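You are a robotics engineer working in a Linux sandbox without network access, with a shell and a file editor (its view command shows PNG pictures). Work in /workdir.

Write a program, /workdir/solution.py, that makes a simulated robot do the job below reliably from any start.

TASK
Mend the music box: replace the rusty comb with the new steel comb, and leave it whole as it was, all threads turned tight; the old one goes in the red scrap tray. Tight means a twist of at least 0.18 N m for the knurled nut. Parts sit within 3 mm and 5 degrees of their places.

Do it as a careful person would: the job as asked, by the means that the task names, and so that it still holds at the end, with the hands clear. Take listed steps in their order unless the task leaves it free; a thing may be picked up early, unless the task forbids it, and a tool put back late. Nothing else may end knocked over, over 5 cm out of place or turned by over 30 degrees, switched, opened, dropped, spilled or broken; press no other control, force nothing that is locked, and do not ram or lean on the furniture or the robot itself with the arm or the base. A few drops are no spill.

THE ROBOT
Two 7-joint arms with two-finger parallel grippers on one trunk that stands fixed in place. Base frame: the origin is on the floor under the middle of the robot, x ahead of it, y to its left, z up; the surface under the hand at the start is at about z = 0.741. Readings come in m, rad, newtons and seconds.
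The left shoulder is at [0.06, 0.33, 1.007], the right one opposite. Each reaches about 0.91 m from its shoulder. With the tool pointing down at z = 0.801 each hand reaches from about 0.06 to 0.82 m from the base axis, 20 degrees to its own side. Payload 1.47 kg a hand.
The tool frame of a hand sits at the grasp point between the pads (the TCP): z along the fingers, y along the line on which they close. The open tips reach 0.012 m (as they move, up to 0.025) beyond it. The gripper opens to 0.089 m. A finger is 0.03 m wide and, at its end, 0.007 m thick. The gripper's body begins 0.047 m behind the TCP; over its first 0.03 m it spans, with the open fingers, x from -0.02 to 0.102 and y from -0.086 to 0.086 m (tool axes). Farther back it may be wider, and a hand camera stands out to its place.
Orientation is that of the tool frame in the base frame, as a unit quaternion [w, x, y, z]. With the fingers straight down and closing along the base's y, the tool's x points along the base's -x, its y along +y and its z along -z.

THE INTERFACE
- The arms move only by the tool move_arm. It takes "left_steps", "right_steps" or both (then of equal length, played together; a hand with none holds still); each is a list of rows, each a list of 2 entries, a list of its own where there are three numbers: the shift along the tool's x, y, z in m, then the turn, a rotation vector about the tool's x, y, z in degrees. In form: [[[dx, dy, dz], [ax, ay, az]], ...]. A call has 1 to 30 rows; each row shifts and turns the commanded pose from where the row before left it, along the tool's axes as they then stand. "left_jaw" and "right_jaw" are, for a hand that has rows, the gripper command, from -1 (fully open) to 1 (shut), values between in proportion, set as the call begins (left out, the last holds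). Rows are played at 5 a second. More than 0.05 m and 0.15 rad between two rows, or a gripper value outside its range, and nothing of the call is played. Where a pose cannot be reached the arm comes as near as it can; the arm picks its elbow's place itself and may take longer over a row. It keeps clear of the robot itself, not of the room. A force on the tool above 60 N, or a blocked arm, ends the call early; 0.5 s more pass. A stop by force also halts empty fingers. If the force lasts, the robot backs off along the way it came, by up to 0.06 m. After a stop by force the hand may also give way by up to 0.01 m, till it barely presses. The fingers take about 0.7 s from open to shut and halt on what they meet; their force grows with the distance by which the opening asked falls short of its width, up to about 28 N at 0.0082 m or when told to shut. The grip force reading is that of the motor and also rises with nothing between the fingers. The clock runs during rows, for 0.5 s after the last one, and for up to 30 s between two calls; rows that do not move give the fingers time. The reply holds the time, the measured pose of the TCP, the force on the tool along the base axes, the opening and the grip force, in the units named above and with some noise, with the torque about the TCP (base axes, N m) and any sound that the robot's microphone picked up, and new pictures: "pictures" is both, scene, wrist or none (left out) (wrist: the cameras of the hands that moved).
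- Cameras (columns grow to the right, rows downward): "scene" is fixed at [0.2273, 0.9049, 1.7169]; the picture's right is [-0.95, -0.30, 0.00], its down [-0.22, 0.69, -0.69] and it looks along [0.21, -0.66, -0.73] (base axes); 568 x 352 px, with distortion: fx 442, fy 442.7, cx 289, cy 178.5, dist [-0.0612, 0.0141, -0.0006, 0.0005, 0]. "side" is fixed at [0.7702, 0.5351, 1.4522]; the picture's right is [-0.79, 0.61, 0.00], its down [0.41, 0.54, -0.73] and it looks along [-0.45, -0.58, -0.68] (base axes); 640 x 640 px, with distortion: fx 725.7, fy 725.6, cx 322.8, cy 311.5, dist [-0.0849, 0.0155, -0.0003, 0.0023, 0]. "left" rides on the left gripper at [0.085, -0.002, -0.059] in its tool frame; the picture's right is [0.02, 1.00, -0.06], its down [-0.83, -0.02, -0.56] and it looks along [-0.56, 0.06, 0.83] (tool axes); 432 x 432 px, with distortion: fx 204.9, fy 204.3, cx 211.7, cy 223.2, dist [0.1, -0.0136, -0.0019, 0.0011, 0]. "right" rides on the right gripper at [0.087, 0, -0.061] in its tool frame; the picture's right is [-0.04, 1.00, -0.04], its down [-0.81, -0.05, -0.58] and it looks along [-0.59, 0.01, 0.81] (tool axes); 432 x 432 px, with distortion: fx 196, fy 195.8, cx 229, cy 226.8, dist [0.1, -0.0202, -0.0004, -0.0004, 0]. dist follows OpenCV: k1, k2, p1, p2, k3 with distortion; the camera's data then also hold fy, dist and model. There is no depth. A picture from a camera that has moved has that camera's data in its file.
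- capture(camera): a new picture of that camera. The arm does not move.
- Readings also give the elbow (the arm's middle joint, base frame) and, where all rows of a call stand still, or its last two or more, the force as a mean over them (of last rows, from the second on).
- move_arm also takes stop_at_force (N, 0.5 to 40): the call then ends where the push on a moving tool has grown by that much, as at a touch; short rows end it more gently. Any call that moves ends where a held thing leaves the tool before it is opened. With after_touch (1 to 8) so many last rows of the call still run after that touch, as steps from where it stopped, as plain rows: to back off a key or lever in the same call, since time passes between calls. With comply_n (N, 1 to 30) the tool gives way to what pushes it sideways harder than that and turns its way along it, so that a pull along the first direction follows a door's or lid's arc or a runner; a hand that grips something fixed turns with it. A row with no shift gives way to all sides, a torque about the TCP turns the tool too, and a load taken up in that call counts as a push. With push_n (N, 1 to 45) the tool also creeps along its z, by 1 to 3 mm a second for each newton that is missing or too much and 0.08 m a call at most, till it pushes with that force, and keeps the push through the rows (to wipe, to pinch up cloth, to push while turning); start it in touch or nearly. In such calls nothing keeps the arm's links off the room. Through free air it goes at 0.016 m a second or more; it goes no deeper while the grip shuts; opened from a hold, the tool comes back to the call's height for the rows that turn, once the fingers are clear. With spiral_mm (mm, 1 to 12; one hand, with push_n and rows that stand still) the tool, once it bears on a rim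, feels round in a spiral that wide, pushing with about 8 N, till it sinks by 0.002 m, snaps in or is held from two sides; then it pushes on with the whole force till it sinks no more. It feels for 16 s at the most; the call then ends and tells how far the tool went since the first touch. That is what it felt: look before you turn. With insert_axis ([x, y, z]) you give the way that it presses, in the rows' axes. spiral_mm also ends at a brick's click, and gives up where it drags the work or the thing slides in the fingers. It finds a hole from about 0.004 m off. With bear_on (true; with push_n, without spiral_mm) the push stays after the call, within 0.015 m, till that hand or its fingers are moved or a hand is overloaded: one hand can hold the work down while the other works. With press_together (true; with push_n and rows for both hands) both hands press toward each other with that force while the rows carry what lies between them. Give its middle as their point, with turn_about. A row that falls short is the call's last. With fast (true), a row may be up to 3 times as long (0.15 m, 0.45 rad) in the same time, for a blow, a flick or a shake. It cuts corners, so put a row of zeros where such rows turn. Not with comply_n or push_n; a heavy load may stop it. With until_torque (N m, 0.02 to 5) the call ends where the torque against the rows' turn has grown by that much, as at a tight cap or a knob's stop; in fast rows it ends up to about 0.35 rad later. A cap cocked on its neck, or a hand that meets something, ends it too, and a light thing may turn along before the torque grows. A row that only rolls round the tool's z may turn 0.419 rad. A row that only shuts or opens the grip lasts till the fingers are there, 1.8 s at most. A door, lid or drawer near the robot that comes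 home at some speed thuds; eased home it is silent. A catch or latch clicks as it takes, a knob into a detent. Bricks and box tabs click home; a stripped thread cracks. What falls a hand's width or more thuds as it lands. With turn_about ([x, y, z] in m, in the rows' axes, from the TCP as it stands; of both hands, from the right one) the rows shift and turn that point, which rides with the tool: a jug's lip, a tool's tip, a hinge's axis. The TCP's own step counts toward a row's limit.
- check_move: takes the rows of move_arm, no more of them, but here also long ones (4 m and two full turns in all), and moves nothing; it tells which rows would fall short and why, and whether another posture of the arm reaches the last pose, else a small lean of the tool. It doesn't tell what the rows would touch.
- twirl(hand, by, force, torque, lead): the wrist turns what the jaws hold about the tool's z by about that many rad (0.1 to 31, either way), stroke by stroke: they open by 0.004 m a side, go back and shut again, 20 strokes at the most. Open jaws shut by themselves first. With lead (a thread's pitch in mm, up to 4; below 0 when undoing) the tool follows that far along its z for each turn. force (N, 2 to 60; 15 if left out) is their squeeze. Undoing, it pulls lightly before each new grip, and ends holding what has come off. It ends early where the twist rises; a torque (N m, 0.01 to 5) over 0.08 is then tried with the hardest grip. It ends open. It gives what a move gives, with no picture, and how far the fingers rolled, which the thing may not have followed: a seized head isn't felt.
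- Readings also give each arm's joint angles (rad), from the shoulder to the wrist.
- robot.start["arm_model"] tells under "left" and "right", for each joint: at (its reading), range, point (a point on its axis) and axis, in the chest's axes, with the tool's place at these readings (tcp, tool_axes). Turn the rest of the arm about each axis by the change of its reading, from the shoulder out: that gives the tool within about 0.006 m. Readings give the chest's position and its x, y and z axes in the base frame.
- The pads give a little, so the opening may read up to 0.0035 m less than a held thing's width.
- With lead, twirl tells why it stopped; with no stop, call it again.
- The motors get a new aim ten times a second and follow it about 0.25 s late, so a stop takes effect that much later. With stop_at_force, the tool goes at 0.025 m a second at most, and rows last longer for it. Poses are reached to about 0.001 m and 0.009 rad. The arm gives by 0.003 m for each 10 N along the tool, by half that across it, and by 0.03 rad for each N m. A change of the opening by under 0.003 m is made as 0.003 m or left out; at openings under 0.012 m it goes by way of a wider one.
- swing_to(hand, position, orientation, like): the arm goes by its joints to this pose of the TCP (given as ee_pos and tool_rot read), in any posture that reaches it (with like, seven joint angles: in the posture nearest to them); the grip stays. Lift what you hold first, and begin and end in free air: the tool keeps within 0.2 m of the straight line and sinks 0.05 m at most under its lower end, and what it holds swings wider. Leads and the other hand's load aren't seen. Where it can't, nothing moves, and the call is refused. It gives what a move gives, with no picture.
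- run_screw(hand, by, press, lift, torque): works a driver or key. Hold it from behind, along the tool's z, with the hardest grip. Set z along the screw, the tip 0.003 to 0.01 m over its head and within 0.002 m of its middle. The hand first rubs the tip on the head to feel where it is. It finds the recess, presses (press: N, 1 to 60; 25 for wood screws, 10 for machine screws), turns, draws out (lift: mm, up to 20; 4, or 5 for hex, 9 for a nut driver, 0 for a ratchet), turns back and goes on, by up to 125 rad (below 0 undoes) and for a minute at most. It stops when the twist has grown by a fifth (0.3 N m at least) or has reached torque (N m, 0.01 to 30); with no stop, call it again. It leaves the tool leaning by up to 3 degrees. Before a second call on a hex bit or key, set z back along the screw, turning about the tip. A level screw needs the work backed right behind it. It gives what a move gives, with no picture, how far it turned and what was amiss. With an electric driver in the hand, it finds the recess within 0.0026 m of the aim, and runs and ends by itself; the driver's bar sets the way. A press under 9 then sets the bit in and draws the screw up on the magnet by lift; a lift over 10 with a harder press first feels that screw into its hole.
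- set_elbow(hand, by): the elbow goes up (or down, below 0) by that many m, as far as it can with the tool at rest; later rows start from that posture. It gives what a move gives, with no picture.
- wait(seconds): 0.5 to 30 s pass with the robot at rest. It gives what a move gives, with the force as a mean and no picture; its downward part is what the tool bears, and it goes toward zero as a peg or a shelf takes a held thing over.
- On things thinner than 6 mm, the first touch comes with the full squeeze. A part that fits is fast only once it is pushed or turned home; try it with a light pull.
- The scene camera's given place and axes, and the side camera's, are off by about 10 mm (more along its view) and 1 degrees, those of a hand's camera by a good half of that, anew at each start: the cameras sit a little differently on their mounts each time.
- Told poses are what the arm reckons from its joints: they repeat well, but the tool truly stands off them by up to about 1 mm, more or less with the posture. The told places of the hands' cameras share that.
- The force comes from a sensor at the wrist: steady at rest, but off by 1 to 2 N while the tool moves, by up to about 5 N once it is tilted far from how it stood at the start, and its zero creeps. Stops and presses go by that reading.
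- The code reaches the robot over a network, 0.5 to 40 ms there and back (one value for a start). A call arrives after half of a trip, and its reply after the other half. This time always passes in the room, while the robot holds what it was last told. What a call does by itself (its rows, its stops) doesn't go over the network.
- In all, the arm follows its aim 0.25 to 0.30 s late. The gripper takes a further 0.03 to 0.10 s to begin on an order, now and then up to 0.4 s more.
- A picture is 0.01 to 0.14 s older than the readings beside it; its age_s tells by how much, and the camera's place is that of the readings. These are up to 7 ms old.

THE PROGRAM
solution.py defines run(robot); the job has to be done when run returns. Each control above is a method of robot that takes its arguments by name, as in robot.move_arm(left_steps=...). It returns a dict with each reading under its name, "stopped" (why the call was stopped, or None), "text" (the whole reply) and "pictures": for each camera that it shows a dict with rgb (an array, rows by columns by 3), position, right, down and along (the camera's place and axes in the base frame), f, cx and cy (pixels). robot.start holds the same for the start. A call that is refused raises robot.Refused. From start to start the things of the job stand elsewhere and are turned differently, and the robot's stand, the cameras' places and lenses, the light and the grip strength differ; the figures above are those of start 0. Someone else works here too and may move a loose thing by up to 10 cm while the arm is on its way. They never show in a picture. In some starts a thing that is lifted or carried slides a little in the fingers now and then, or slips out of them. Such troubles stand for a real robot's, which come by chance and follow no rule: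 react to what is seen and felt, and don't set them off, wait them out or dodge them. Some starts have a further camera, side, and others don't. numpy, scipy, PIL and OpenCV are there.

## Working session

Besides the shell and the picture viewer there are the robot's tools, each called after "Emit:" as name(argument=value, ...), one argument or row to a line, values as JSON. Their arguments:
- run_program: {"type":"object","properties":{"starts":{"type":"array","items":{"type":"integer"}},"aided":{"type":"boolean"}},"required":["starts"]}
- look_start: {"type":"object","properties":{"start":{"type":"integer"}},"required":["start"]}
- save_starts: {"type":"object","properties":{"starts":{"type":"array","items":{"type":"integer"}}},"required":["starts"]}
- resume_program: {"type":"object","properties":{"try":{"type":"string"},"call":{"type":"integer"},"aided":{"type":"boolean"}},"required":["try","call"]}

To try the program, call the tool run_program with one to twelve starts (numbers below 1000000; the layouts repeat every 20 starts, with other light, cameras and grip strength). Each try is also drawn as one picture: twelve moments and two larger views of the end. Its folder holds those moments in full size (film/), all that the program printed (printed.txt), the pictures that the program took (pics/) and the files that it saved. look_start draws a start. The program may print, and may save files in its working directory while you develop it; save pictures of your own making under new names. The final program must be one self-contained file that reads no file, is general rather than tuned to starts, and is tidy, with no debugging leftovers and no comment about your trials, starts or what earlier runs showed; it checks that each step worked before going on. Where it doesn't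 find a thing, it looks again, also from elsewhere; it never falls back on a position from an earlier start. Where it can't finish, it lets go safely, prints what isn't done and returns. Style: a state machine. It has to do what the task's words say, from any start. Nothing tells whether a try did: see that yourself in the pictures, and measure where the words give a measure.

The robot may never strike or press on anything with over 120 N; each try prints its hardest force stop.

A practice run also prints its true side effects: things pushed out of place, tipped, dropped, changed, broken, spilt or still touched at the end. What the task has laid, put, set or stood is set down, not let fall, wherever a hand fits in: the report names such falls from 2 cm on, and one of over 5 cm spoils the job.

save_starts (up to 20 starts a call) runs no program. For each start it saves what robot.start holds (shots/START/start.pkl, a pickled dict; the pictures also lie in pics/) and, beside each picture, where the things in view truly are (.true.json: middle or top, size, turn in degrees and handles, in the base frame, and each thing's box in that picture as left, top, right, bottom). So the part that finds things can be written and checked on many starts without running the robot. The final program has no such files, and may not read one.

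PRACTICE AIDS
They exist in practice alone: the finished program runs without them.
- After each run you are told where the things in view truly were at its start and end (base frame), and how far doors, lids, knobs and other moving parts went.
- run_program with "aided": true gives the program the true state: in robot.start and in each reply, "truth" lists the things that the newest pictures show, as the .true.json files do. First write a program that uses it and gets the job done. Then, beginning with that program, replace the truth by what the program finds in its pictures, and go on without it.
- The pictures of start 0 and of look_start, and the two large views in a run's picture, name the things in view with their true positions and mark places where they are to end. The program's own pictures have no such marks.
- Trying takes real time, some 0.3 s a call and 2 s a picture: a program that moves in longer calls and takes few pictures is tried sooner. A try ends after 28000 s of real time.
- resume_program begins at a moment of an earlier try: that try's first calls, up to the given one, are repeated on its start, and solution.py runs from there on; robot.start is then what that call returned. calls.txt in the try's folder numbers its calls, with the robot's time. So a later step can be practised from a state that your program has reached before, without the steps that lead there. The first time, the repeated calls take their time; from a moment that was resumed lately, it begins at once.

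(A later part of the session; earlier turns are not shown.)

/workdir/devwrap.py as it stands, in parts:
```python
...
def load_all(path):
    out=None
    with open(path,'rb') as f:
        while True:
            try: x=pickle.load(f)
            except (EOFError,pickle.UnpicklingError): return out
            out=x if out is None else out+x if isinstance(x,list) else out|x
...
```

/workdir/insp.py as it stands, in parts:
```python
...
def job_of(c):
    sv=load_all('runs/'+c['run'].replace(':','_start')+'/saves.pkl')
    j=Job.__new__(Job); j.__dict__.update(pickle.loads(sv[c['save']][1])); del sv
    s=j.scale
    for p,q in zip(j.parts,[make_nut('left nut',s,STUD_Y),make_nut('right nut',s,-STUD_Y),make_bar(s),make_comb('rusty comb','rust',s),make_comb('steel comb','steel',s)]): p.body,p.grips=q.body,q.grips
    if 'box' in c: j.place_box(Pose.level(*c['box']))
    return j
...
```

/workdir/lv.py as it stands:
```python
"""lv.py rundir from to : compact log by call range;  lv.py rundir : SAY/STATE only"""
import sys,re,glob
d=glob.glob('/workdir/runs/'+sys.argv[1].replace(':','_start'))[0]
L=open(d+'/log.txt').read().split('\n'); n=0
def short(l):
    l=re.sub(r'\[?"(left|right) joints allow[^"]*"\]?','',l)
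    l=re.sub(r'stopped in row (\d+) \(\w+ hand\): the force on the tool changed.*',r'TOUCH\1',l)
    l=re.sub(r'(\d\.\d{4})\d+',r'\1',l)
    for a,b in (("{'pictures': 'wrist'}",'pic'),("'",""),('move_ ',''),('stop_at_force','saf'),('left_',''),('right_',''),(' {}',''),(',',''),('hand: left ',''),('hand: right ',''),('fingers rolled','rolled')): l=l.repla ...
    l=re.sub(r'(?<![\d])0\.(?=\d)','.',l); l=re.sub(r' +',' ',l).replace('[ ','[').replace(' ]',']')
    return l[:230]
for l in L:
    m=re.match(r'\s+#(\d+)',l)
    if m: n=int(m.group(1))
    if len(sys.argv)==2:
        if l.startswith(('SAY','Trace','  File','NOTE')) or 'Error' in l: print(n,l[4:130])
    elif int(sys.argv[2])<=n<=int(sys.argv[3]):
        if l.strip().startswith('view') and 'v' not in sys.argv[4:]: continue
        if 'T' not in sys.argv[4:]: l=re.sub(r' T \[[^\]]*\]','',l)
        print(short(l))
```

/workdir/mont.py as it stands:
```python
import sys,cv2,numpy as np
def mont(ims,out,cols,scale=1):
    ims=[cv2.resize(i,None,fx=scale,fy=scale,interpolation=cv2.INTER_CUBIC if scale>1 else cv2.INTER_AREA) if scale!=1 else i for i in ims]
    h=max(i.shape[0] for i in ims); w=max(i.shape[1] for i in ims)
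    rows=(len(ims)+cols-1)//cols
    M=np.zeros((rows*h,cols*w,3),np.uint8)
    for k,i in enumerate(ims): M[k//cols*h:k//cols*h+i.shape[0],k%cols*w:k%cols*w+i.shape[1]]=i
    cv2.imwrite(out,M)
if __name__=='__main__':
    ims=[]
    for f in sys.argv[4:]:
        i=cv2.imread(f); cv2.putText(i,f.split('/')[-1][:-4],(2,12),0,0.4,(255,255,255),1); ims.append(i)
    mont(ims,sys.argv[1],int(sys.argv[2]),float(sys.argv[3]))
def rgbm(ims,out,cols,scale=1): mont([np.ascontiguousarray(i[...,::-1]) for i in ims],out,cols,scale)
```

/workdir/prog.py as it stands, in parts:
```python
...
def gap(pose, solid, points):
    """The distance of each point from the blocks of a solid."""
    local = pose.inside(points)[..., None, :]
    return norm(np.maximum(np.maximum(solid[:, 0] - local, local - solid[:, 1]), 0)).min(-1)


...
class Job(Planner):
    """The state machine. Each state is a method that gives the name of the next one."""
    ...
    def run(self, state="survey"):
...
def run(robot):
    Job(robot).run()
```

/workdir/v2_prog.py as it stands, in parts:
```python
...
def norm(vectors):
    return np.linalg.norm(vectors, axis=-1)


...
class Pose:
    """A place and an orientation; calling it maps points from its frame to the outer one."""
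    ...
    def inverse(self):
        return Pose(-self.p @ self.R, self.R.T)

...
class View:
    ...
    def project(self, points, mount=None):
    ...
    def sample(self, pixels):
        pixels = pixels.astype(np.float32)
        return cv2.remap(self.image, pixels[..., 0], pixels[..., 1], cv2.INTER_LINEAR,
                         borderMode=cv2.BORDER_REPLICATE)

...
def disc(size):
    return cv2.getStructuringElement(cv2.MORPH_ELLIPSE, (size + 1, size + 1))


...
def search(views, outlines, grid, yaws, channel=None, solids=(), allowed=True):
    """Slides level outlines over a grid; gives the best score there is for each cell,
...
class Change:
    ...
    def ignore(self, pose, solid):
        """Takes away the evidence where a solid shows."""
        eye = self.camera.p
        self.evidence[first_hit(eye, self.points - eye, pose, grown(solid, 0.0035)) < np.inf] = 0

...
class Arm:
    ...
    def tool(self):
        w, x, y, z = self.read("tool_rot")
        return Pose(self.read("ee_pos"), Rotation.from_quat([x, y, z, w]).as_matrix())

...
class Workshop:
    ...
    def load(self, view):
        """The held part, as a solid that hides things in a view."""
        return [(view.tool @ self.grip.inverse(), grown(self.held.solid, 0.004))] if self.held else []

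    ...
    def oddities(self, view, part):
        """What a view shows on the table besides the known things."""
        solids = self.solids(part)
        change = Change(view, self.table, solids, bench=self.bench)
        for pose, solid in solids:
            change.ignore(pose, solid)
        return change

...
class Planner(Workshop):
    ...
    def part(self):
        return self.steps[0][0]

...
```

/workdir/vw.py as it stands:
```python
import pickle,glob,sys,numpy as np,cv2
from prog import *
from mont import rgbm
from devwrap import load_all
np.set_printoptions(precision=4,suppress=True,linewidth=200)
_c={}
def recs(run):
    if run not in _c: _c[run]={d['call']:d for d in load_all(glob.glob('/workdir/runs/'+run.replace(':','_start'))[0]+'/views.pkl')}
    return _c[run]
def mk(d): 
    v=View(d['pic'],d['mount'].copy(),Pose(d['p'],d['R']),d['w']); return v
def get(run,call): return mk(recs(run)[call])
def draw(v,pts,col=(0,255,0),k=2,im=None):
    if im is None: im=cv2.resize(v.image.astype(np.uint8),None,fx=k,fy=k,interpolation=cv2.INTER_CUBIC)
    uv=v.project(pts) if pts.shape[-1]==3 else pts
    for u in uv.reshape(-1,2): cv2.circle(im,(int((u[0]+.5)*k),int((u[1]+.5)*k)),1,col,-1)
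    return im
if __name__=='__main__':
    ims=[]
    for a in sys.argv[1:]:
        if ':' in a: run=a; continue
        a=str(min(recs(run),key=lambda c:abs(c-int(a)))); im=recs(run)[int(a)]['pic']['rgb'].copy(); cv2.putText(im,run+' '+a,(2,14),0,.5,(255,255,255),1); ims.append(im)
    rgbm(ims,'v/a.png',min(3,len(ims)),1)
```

```bash
cd /workdir && python3 lv.py 025:109 384 404 | cut -c1-215 | sed -E 's/ j \[[^]]*\]//'; python3 lv.py 025:109 203 212 | grep -v "^ #" | cut -c1-150; python3 vw.py 025:109 204 206 268 388 390 402
```

```text
 #384 1263.9 l n5 {saf: 12} p [.534 .2745 .7753] F [.0 -.4 -.2] w .0278 
STATE carry call 384 t 1263.9 [([.526 -.007 .823] -119.0 0) ([.534 .274 .756] -23.0 0)] grip [-.1 .4 28.5]
 #385 1264.7 l n1 pic p [.534 .2746 .7751] F [-.05 -.44 -.23] w .0278 
 fit [385] n28 h1 [.5344 .2743 .7468] yaw 21.9 tilt .0 d [.2 .1 .2] e .52 h 1.00
 fit [385] n28 h1 [.5344 .2743 .7468] yaw 21.9 tilt .0 d [.1 .1 0.] e .48 h 1.00
 #386 1271.8 l n30 p [.524 .0223 .8681] F [.0 -.3 -.5] w .0266 
 #387 1274.3 l n10 p [.5199 -.0732 .8665] F [.0 -.3 .0] w .0266 
STATE put_on call 387 t 1274.3 [([.526 -.007 .823] -119.0 0) ([.522 -.055 .84] -10.0 71)] grip [-.2 .4 28.3]
 #388 1275.1 l n1 pic p [.5201 -.0731 .8663] F [.06 -.39 -.1] w .0266 
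 fit [388] n170 h0 [.5234 -.0431 .736] yaw -5.6 tilt .0 d [.5 .1 0.] e .88 h .00
 #389 1275.9 l n1 p [.5193 -.0788 .8673] F [.0 -.4 -.1] w .0266 
 #390 1276.7 l n1 pic p [.5193 -.0786 .8672] F [-.03 -.4 -.23] w .0266 
 fit [390] n28 h1 [.5202 -.0791 .8364] yaw 9.7 tilt .2 d [.7 -.1 -2.5] e .43 h 1.00
 fit [390] n28 h1 [.5201 -.079 .8364] yaw 9.7 tilt .2 d [.6 -0. -0.] e .42 h 1.00
 #391 1277.6 l n1 p [.5185 -.0785 .8624] F [.1 -.3 -.2] w .0266 
 #392 1278.3 l n1 p [.5182 -.0793 .8639] F [.1 -.5 -.2] w .0266 
 #393 1279.1 l n1 p [.5188 -.078 .8619] F [.1 -.5 -.1] w .0266 
 #394 1280.3 l n3 p [.5187 -.0782 .8623] F [-.03 -.43 -.15] w .0266 
 #395 1283.2 l n15 {saf: 6} p [.5195 -.0786 .8538] F [-.1 -.4 .7] w .0266 TOUCH11
 #396 1284.3 l n3 p [.5185 -.0784 .8538] F [-.01 -.48 .54] w .0266 
 #397 1285.1 l n1 p [.5185 -.0784 .8538] F [.01 -.52 .36] w .0266 
STATE tighten call 397 t 1285.1 [([.526 -.007 .823] -119.0 0) ([.52 -.06 .828] -10.0 72)] grip [-.8 .6 30.8]
 #398 1286.5 l n3 {jaw: .1544} p [.5185 -.0784 .8538] F [.0 -.51 .27] w .0381 
 #399 1287.3 l n1 p [.5197 -.0783 .8526] F [.2 -.3 .3] w .0381 
 #400 1289.7 twirl l n0 {by: 14 force: 20 lead: 1.1 torque: .24} p [.5198 -.0784 .8523] F [-.35 -.23 .94] w .0 the jaws are shut and hold nothing [rolled: .0 strokes: 0]
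 #401 1291.5 l n6 p [.5193 -.0793 .8924] F [.1 -.4 .3] w .0 
STATE check_seat call 401 t 1291.5 [([.526 -.007 .823] -119.0 0) ([.52 -.041 .823] -18.0 0)] grip [-.8 .6 30.8]
 #402 1292.5 l n2 {jaw: .7303} p [.5192 -.0792 .9016] F [.0 -.5 .4] w .0118 
 #403 1293.2 l n1 pic p [.5193 -.0792 .9017] F [.02 -.54 .27] w .0118 
 fit [403] n170 h0 [.5231 -.0429 .736] yaw -5.6 tilt .0 d [.2 .4 0.] e .77 h .00
 #404 1295.6 l n9 {saf: 4} p [.5198 -.0793 .8679] F [-.1 -.6 .4] w .0118 
NOTE hunt1 [-191 289 34] t45 c.27 e.22 off 54 t0
NOTE hunt1 [-130 211 86] t80 c-.15 e.31 off 126 t0
 fit [208] n89 h2 [.4869 .048 .7359] yaw -5.8 tilt .0 d [.5 .8 -.1] e .66 h .00
NOTE hunt1 [-148 307 9] t5 c.51 e.22 off 3 t0
 fit [210] n89 h2 [.3918 .2889 .735] yaw -40.7 tilt .0 d [-.2 -.7 -1.] e .84 h 1.00
 fit [210] n89 h2 [.3918 .2889 .735] yaw 139.3 tilt .0 d [-.2 -.7 -1.] e .55 h 1.00
 fit [210] n89 h2 [.4074 .3076 .7359] yaw -40.2 tilt .0 d [-1.4 -1.1 -0.] e .63 h .02
 fit [210] n89 h2 [.4225 .3239 .7359] yaw -41.9 tilt .0 d [-.6 -.5 -.1] e .50 h .00
STATE prepare call 210 t 785.7 [([.405 .277 .742] -130.0 0)] grip [.7 -.2 33.4]
```

View /workdir/v/a.png

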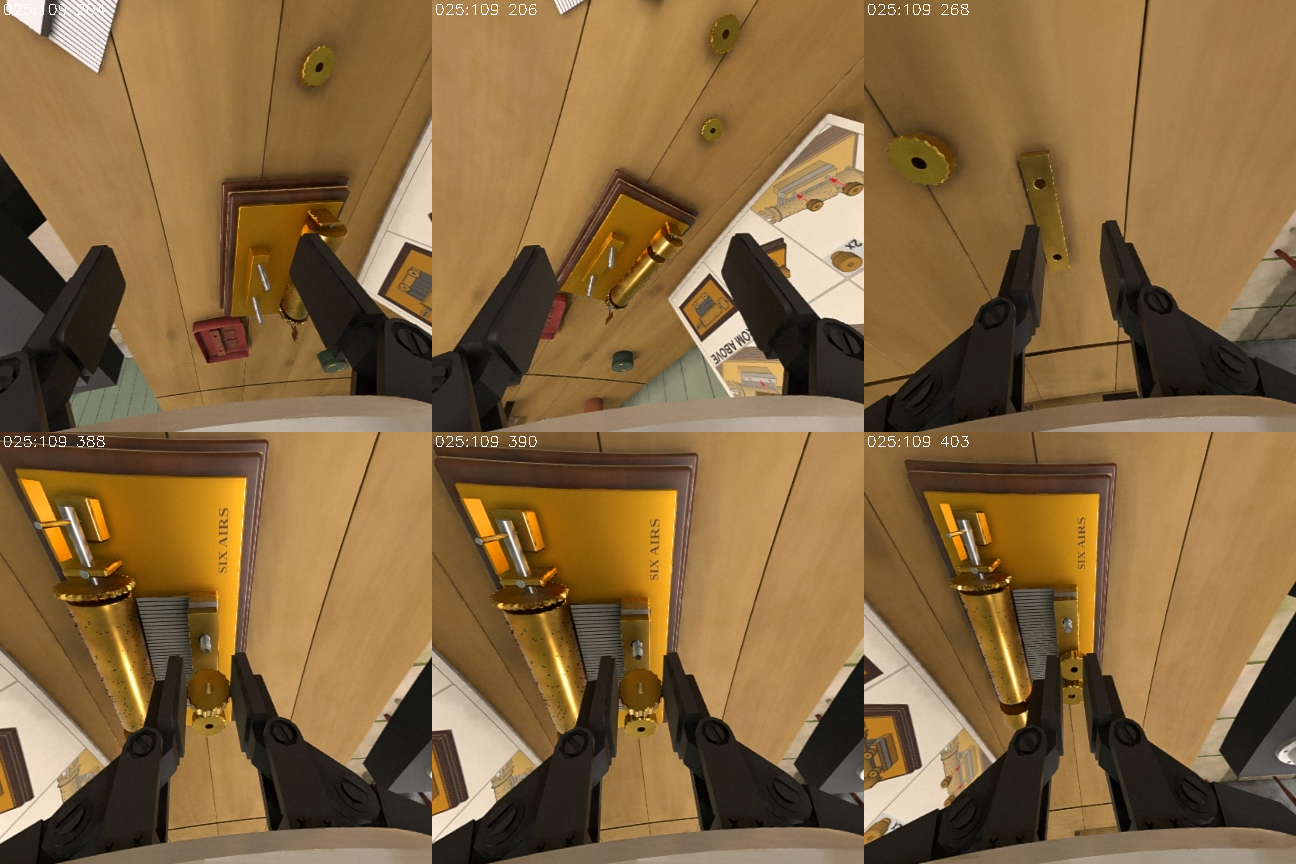

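```bash
cd /workdir && cat > slides.py <<'E'
import re,glob,sys,numpy as np
for d in sorted(sum([glob.glob('runs/%s_start*'%a) for a in sys.argv[1:]],[])):
    st='';o=[];part='';n=0;w=0;w0=0
    for l in open(d+'/log.txt'):
        m=re.match(r'\s+#(\d+).* w (\S+) j',l)
        if m:
            n=int(m[1]); w=float(m[2])
            if 'left the tool' in l: o.append('%d %s %s LOST(row %s)'%(n,part,st,re.search(r'row (\d+)',l)[1]))
        m=re.match(r'STATE (\w+)',l)
        if m:
            st=m[1]
            if st=='lift': w0=w
        m=re.match(r'SAY (\w+ \w+) (aside|onto|into)',l)
        if m: part=m[1]
        m=re.match(r'\s+fit .* h[12] .* d \[([^\]]*)\] e (\S+) h (\S+)',l)
        if m and st in('carry','put_on','set_aside','scrap'):
            v=np.array(m[1].split(),float)
            if np.abs(v).max()>2 or float(m[3])<.6: o.append('%d %s %s %s e%s h%s dw%.1f'%(n,part,st,v.tolist(),m[2],m[3],1e3*(w-w0)))
    if o: print(d[5:],' | '.join(o).replace(', ',','))
E
python3 slides.py 011 016 025; python3 lv.py 025:109 265 269 | grep -v "^ #" | cut -c1-150;  python3 lv.py 025:109 270 276 | grep -v "^ #" | cut -c1-150 | head -5; grep -h "STATE begin_step" -B3 runs/025_start109/log.txt | grep " h2 " | head -2
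```

```text
011_start22 45 left nut carry [0.1,0.1,-2.1] e0.28 h1.00 dw0.0 | 191 steel comb carry [-0.3,0.3,-3.2] e0.93 h1.00 dw0.0 | 192 steel comb carry LOST(row 23)
011_start23 42 left nut carry LOST(row 4) | 87 right nut carry [-0.0,-0.1,-2.3] e0.49 h1.00 dw0.0 | 102 clamp bar carry LOST(row 7)
011_start25 39 left nut carry [0.1,-0.3,-2.5] e0.78 h1.00 dw0.0 | 45 left nut set_aside [-0.1,-2.8,0.0] e0.56 h1.00 dw9.9 | 77 clamp bar set_aside [-1.5,3.8,-5.0] e0.77 h0.71 dw-0.3 | 81 clamp bar set_aside [1.4,-4.2,0.0] e0.92 h1.00 dw9.3 | 144 steel comb carry LOST(row 9)
011_start26 49 left nut carry [0.3,0.0,-3.1] e0.14 h1.00 dw0.0 | 72 right nut carry [0.2,-0.0,2.1] e0.53 h1.00 dw0.0
011_start32 44 left nut carry [0.1,-0.0,3.4] e0.48 h1.00 dw0.0
016_start10 52 left nut carry [0.5,0.2,-2.3] e0.40 h1.00 dw0.0 | 86 right nut carry [0.0,0.1,-7.0] e0.12 h1.00 dw0.0
016_start17 55 left nut carry [-0.1,-0.1,-2.3] e0.42 h1.00 dw0.0
016_start23 121 clamp bar carry LOST(row 6) | 159 clamp bar set_aside [-2.2,-2.8,0.0] e0.82 h1.00 dw9.2 | 334 left nut carry [0.0,-0.0,-2.1] e0.32 h1.00 dw0.0
016_start4 104 right nut carry [0.0,-0.0,-3.7] e0.47 h1.00 dw0.0 | 131 clamp bar set_aside [-1.7,-1.8,-2.4] e0.58 h1.00 dw0.0 | 135 clamp bar set_aside [2.8,2.9,0.0] e0.86 h1.00 dw9.9 | 258 clamp bar carry LOST(row 4) | 289 clamp bar lift LOST(row 5)
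016_start5 61 left nut carry [-0.1,-0.1,-2.6] e0.70 h1.00 dw0.0 | 126 clamp bar set_aside [-3.3,2.1,-2.2] e0.78 h0.50 dw-0.4 | 130 clamp bar set_aside [3.7,-3.3,0.0] e0.90 h1.00 dw10.4 | 173 rusty comb scrap [-0.5,0.1,-4.2] e0.70 h1.00 dw0.0
025_start101 116 right nut carry [0.3,-0.0,2.3] e0.47 h1.00 dw0.0 | 378 right nut put_on [-0.2,0.1,-3.5] e0.41 h1.00 dw0.0
025_start102 197 rusty comb carry LOST(row 30) | 278 steel comb put_on [-0.2,0.1,-5.1] e0.92 h1.00 dw-0.4
025_start103 78 left nut carry [0.0,0.0,-2.2] e0.63 h1.00 dw0.0 | 161 clamp bar set_aside [-0.8,0.5,-3.7] e0.70 h0.64 dw0.0 | 208 rusty comb carry LOST(row 24) | 257 rusty comb carry LOST(row 12) | 340 steel comb put_on [-0.2,-0.6,-3.8] e0.87 h1.00 dw0.0 | 380 clamp bar put_on [-1.6,-4.0,3.1] e0.70 h1.00 dw0.0 | 464 right nut carry LOST(row 21)
025_start106 140 right nut set_aside [1.5,2.2,0.0] e0.96 h1.00 dw10.4
025_start109 137 clamp bar set_aside [-0.8,2.3,0.0] e0.75 h1.00 dw9.7 | 177 rusty comb carry [-0.1,-0.0,-4.0] e0.77 h1.00 dw0.0 | 390 right nut put_on [0.7,-0.1,-2.5] e0.43 h1.00 dw-1.2 | 473 right nut put_on [-0.3,0.1,-3.3] e0.29 h1.00 dw0.0
025_start111 132 right nut carry [0.2,0.3,2.1] e0.67 h1.00 dw0.0 | 159 clamp bar carry [1.6,0.8,-2.5] e0.70 h1.00 dw0.0
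025_start112 76 left nut carry [0.1,0.1,-2.5] e0.54 h1.00 dw0.0 | 82 left nut set_aside [-1.4,2.1,0.0] e0.71 h1.00 dw10.4 | 132 clamp bar carry [0.3,0.6,-2.8] e0.75 h1.00 dw0.0
025_start118 74 left nut carry [-0.1,-0.1,3.0] e0.24 h1.00 dw0.0 | 134 right nut carry [0.2,0.0,3.2] e0.34 h1.00 dw0.0
 fit [266 268] n60 h2 [.4606 .3203 .7362] yaw -7.5 tilt .0 d [2.1 -.4 .3] e .11 h .00
SAY locate: the clamp bar isnt where it was
STATE recover call 268 t 904.9 [([.477 .336 .74] -91.0 0)] grip [-.1 -0. 29.5]
STATE search_table call 272 t 910.8 [([.477 .336 .74] -91.0 0)] grip [-.1 -0. 29.5]
 fit [274] n60 h2 [.476 .3361 .7353] yaw -1.7 tilt .0 d [.7 -.2 -.6] e .71 h 1.00
 fit [274] n60 h2 [.4777 .3106 .736] yaw -2.3 tilt .0 d [-1.2 -.5 0.] e .59 h .00
 fit [274] n60 h2 [.4788 .3584 .7361] yaw -1.8 tilt .0 d [-.1 .5 .1] e .54 h .00
STATE prepare call 274 t 913.4 [([.477 .336 .74] -91.0 0)] grip [-.1 -0. 29.5]
      fit [137] n60 h2 [0.4585 0.3207 0.736 ] yaw -6.8 tilt 0.0 d [-0.8  2.3  0. ] e 0.75 h 1.00
      fit [186] n89 h2 [ 0.4478 -0.3063  0.74  ] yaw 5.1 tilt 0.0 d [-0.1 -0.6  0. ] e 0.86 h 1.00
```

```bash
cd /workdir && cat > tl.py <<'E'
"""tl.py RUN:START name : truth timeline"""
from vw import *
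R=recs(sys.argv[1])
for name in sys.argv[2:]:
    last=None;pc=0;o=[]
    for c,r in R.items():
        T=[t for t in r['truth'] or [] if name in t['name'] and 'centre' in t]
        if T:
            p=np.array(T[0]['centre'])
            if last is None or norm(p-last)>0.003: o.append('%d-%d %s %s %s t%s'%(pc,c,r['state'],p.tolist(),T[0]['yaw'],T[0].get('tilt'))); last=p
            pc=c
    print(name,' | '.join(o[:6]))
E
python3 tl.py 025:109 "steel" "clamp"; python3 tl.py 025:103 tray; python3 lv.py 025:103 250 258 | cut -c1-170; python3 vw.py 025:109 132 137 025:103 247 251 379 380
```

```text
steel 0-3 survey [0.458, 0.195, 0.742] -134.0 t0 | 106-110 set_aside [0.406, 0.277, 0.742] -132.0 t0 | 231-233 carry [0.404, 0.277, 0.767] -131.0 t0 | 233-236 put_on [0.537, -0.075, 0.848] -95.0 t1 | 236-238 put_on [0.54, -0.045, 0.848] -95.0 t0 | 238-247 check_seat [0.541, -0.045, 0.798] -96.0 t0
clamp 0-3 survey [0.523, -0.043, 0.809] -95.0 t0 | 125-130 carry [0.523, -0.043, 0.845] -96.0 t0 | 130-133 set_aside [0.459, 0.319, 0.758] -96.0 t0 | 133-137 set_aside [0.459, 0.32, 0.742] -96.0 t3 | 231-233 carry [0.477, 0.336, 0.74] -91.0 t0 | 297-299 carry [0.476, 0.336, 0.755] -92.0 t0
tray 0-3 survey [0.418, -0.309, 0.755] -83.0 t0 | 207-217 search_box [0.414, -0.356, 0.755] -89.0 t0
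 #250 946.5 r n21 p [.4453 -.3146 .9058] F [-.2 .3 -4.1] w .0192 j [.2 -.2 -.2 -2.8] 
 #251 947.2 r n1 pic p [.4454 -.3147 .9055] F [-.15 .24 -4.01] w .0192 j [.2 -.2 -.2 -2.8] 
 fit [251] n134 h0 [.414 -.3551 .7452] yaw .9 tilt .0 d [-0. 0. 0.] e .86 h .00
 #252 949.7 r n9 p [.4345 -.3758 .9352] F [.0 .3 -3.8] w .0192 j [.1 -.3 -.2 -2.4] 
 #253 950.5 r n1 pic p [.4347 -.376 .935] F [-.04 .3 -3.9] w .0192 j [.1 -.3 -.2 -2.4] 
 fit [253] n134 h0 [.4142 -.3554 .7452] yaw .9 tilt .0 d [-0. -0. 0.] e .88 h .00
SAY scrap: the tray has been moved
STATE recover call 253 t 950.5 [([.447 -.364 .912] -46.0 1)] grip [.1 -.8 30.7]
 #254 951.8 l n3 {jaw: -1.0} p [.2994 .4194 1.045] F [-.02 -.18 .56] w .0888 j [0. -.8 -.3 -2.4] 
 #255 952.8 r n2 p [.4347 -.376 .9349] F [-.05 .29 -3.92] w .0192 j [.1 -.3 -.2 -2.4] 
STATE carry call 255 t 952.8 [([.447 -.364 .912] -46.0 1)] grip [.1 -.8 30.7]
 #256 953.5 r n1 pic p [.4347 -.376 .935] F [-.05 .3 -3.91] w .0192 j [.1 -.3 -.2 -2.4] 
 fit [256] n89 h2 [.4346 -.3759 .9043] yaw 44.5 tilt .2 d [.4 -.4 -0.] e .76 h 1.00
 fit [256] n89 h2 [.4345 -.3758 .9045] yaw 44.5 tilt .2 d [.3 -.2 .2] e .76 h 1.00
 #257 956.4 r n23 p [.4319 -.3738 .8069] F [.1 .1 .3] w .0 j [.1 -0. -.2 -2.4] stopped in row 12 (right hand): the held thing left the tool; the commanded pose is now the
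SAY carry: stopped in row 12 (right hand): the held thing left the tool; the commanded pose is now the measured one
STATE recover call 257 t 956.4 [([.424 -.375 .756] -85.0 1)] grip [0. -.4 30.5]
 #258 957.6 l n3 {jaw: -1.0} p [.2994 .4195 1.045] F [.04 -.31 .39] w .0888 j [0. -.8 -.3 -2.4] 
```

View /workdir/v/a.png

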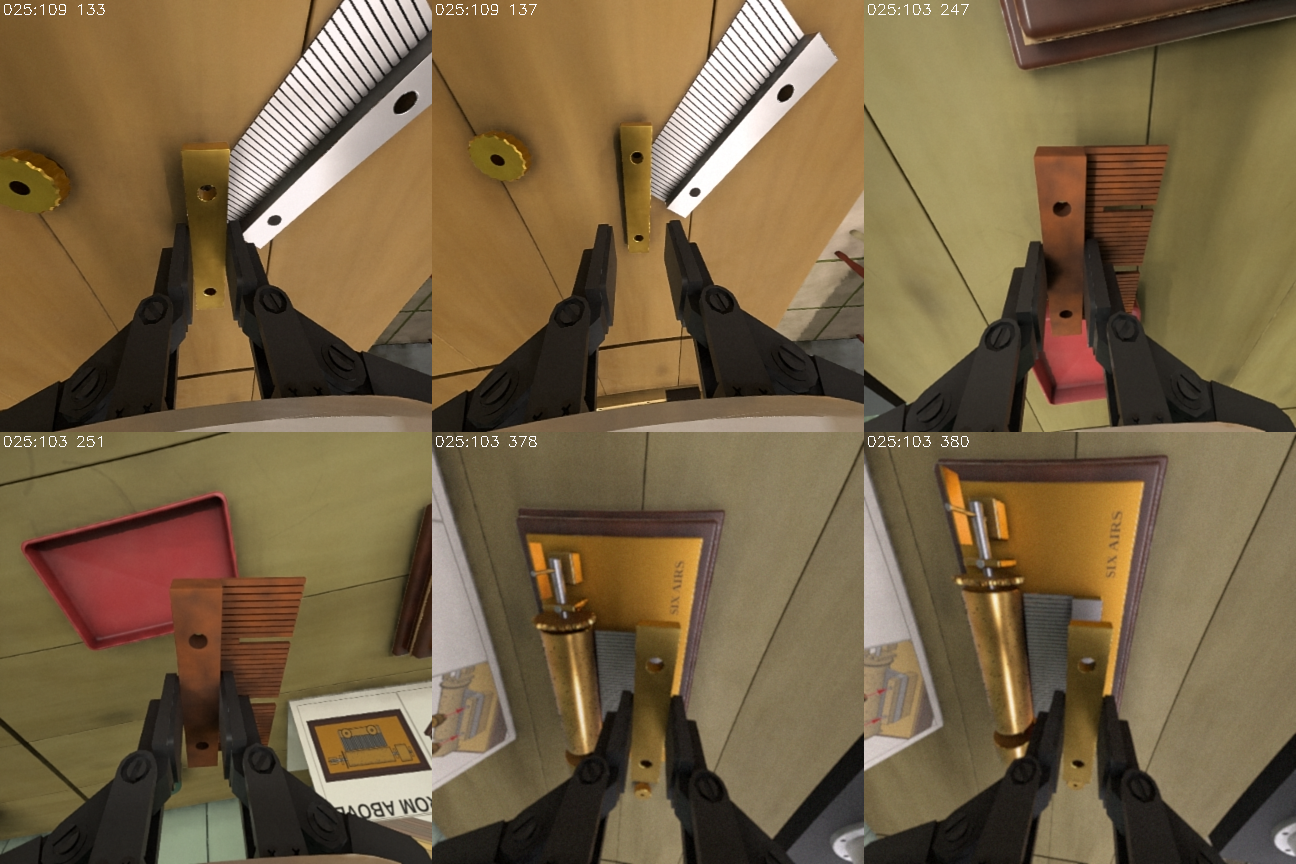

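```bash
cd /workdir && cat > t24.py <<'E'
from insp import *
import vw
def one(run):
    R=recs(run); sv=load_all('runs/'+run.replace(':','_start')+'/saves.pkl'); o=[]; ims=[]
    for c,r in R.items():
        if r['state']!='set_aside' or not r['held']: continue
        k=max(x for x in sv if x<c); j=Job.__new__(Job); j.__dict__.update(pickle.loads(sv[k][1]))
        if not j.held: continue
        v=mk(r); part=j.held; hp=v.tool@j.grip.inverse(); goal=Pose([*hp.p[:2],j.table],hp.R)
        ch=j.oddities(v,part)
        for thing in j.load(v): ch.ignore(*thing)
        odd=cv2.morphologyEx(np.uint8(ch.evidence>0.5),cv2.MORPH_OPEN,disc(4))>0
        near=gap(goal,part.solid,ch.points)<0.03
        share=(odd&near).sum()/near.sum(); o.append('%d:%.3f'%(c,share))
        if share>.01:
            im=v.sample(v.project(ch.points)).astype(np.uint8); im[odd&near]=im[odd&near]//2+[0,0,127]; im=np.ascontiguousarray(im.transpose(1,0,2))[40:340,70:370].copy(); cv2.putText(im,'%s %d'%(run,c),(2,14),0,.5,(255,255,255),1); ims.append(im)
    print(run,*o,flush=True); vw._c.clear(); return ims
if __name__=='__main__':
    from multiprocessing import Pool
    with Pool(2) as p: R=p.map(one,[d[5:].replace('_start',':') for d in sorted(glob.glob('runs/025_*'))],1)
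    rgbm(sum(R,[])[:8],'v/a.png',4,1)
E
OMP_NUM_THREADS=1 python3 t24.py | tr '\n' ';'
```

```text
025:100 67:0.000 106:0.000 131:0.001;025:101 67:0.000 119:0.000 146:0.000;025:102 76:0.000 127:0.000 152:0.000;025:103 80:0.000 135:0.000 161:0.001 508:0.000;025:106 80:0.000 136:0.000 162:0.000;025:107 63:0.000 102:0.000 129:0.000;025:111 84:0.000 135:0.000 162:0.000;025:109 57:0.000 106:0.000 133:0.026 437:0.000;025:112 78:0.000 109:0.000 134:0.000;025:114 74:0.000 110:0.000 136:0.000;025:118 77:0.000 137:0.000 163:0.000;025:119 63:0.002 107:0.000 132:0.000;
```

View /workdir/v/a.png

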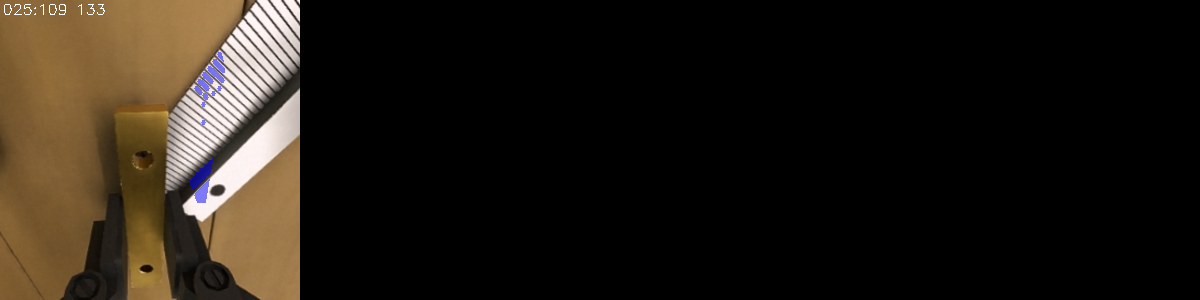

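```bash
cd /workdir && wc -l src/*.py && cat ed.py build.py
```

```text
  177 src/a_geom.py
  322 src/b_vision.py
  183 src/b_vision2.py
  191 src/c_arm.py
  248 src/d_world.py
  941 src/e_job.py
 2062 total
def edit(path,*pairs):
    s=open('/workdir/src/'+path).read()
    for a,b in pairs:
        if isinstance(a,tuple):
            i=s.index(a[0]); j=s.index(a[1],i+1) if a[1] else len(s); s=s[:i]+b+s[j:]
        else:
            assert s.count(a)==1,(s.count(a),a); s=s.replace(a,b)
    open('/workdir/src/'+path,'w').write(s)
import glob
open('/workdir/prog.py','w').write(''.join(open(f).read() for f in sorted(glob.glob('/workdir/src/*.py'))))
```

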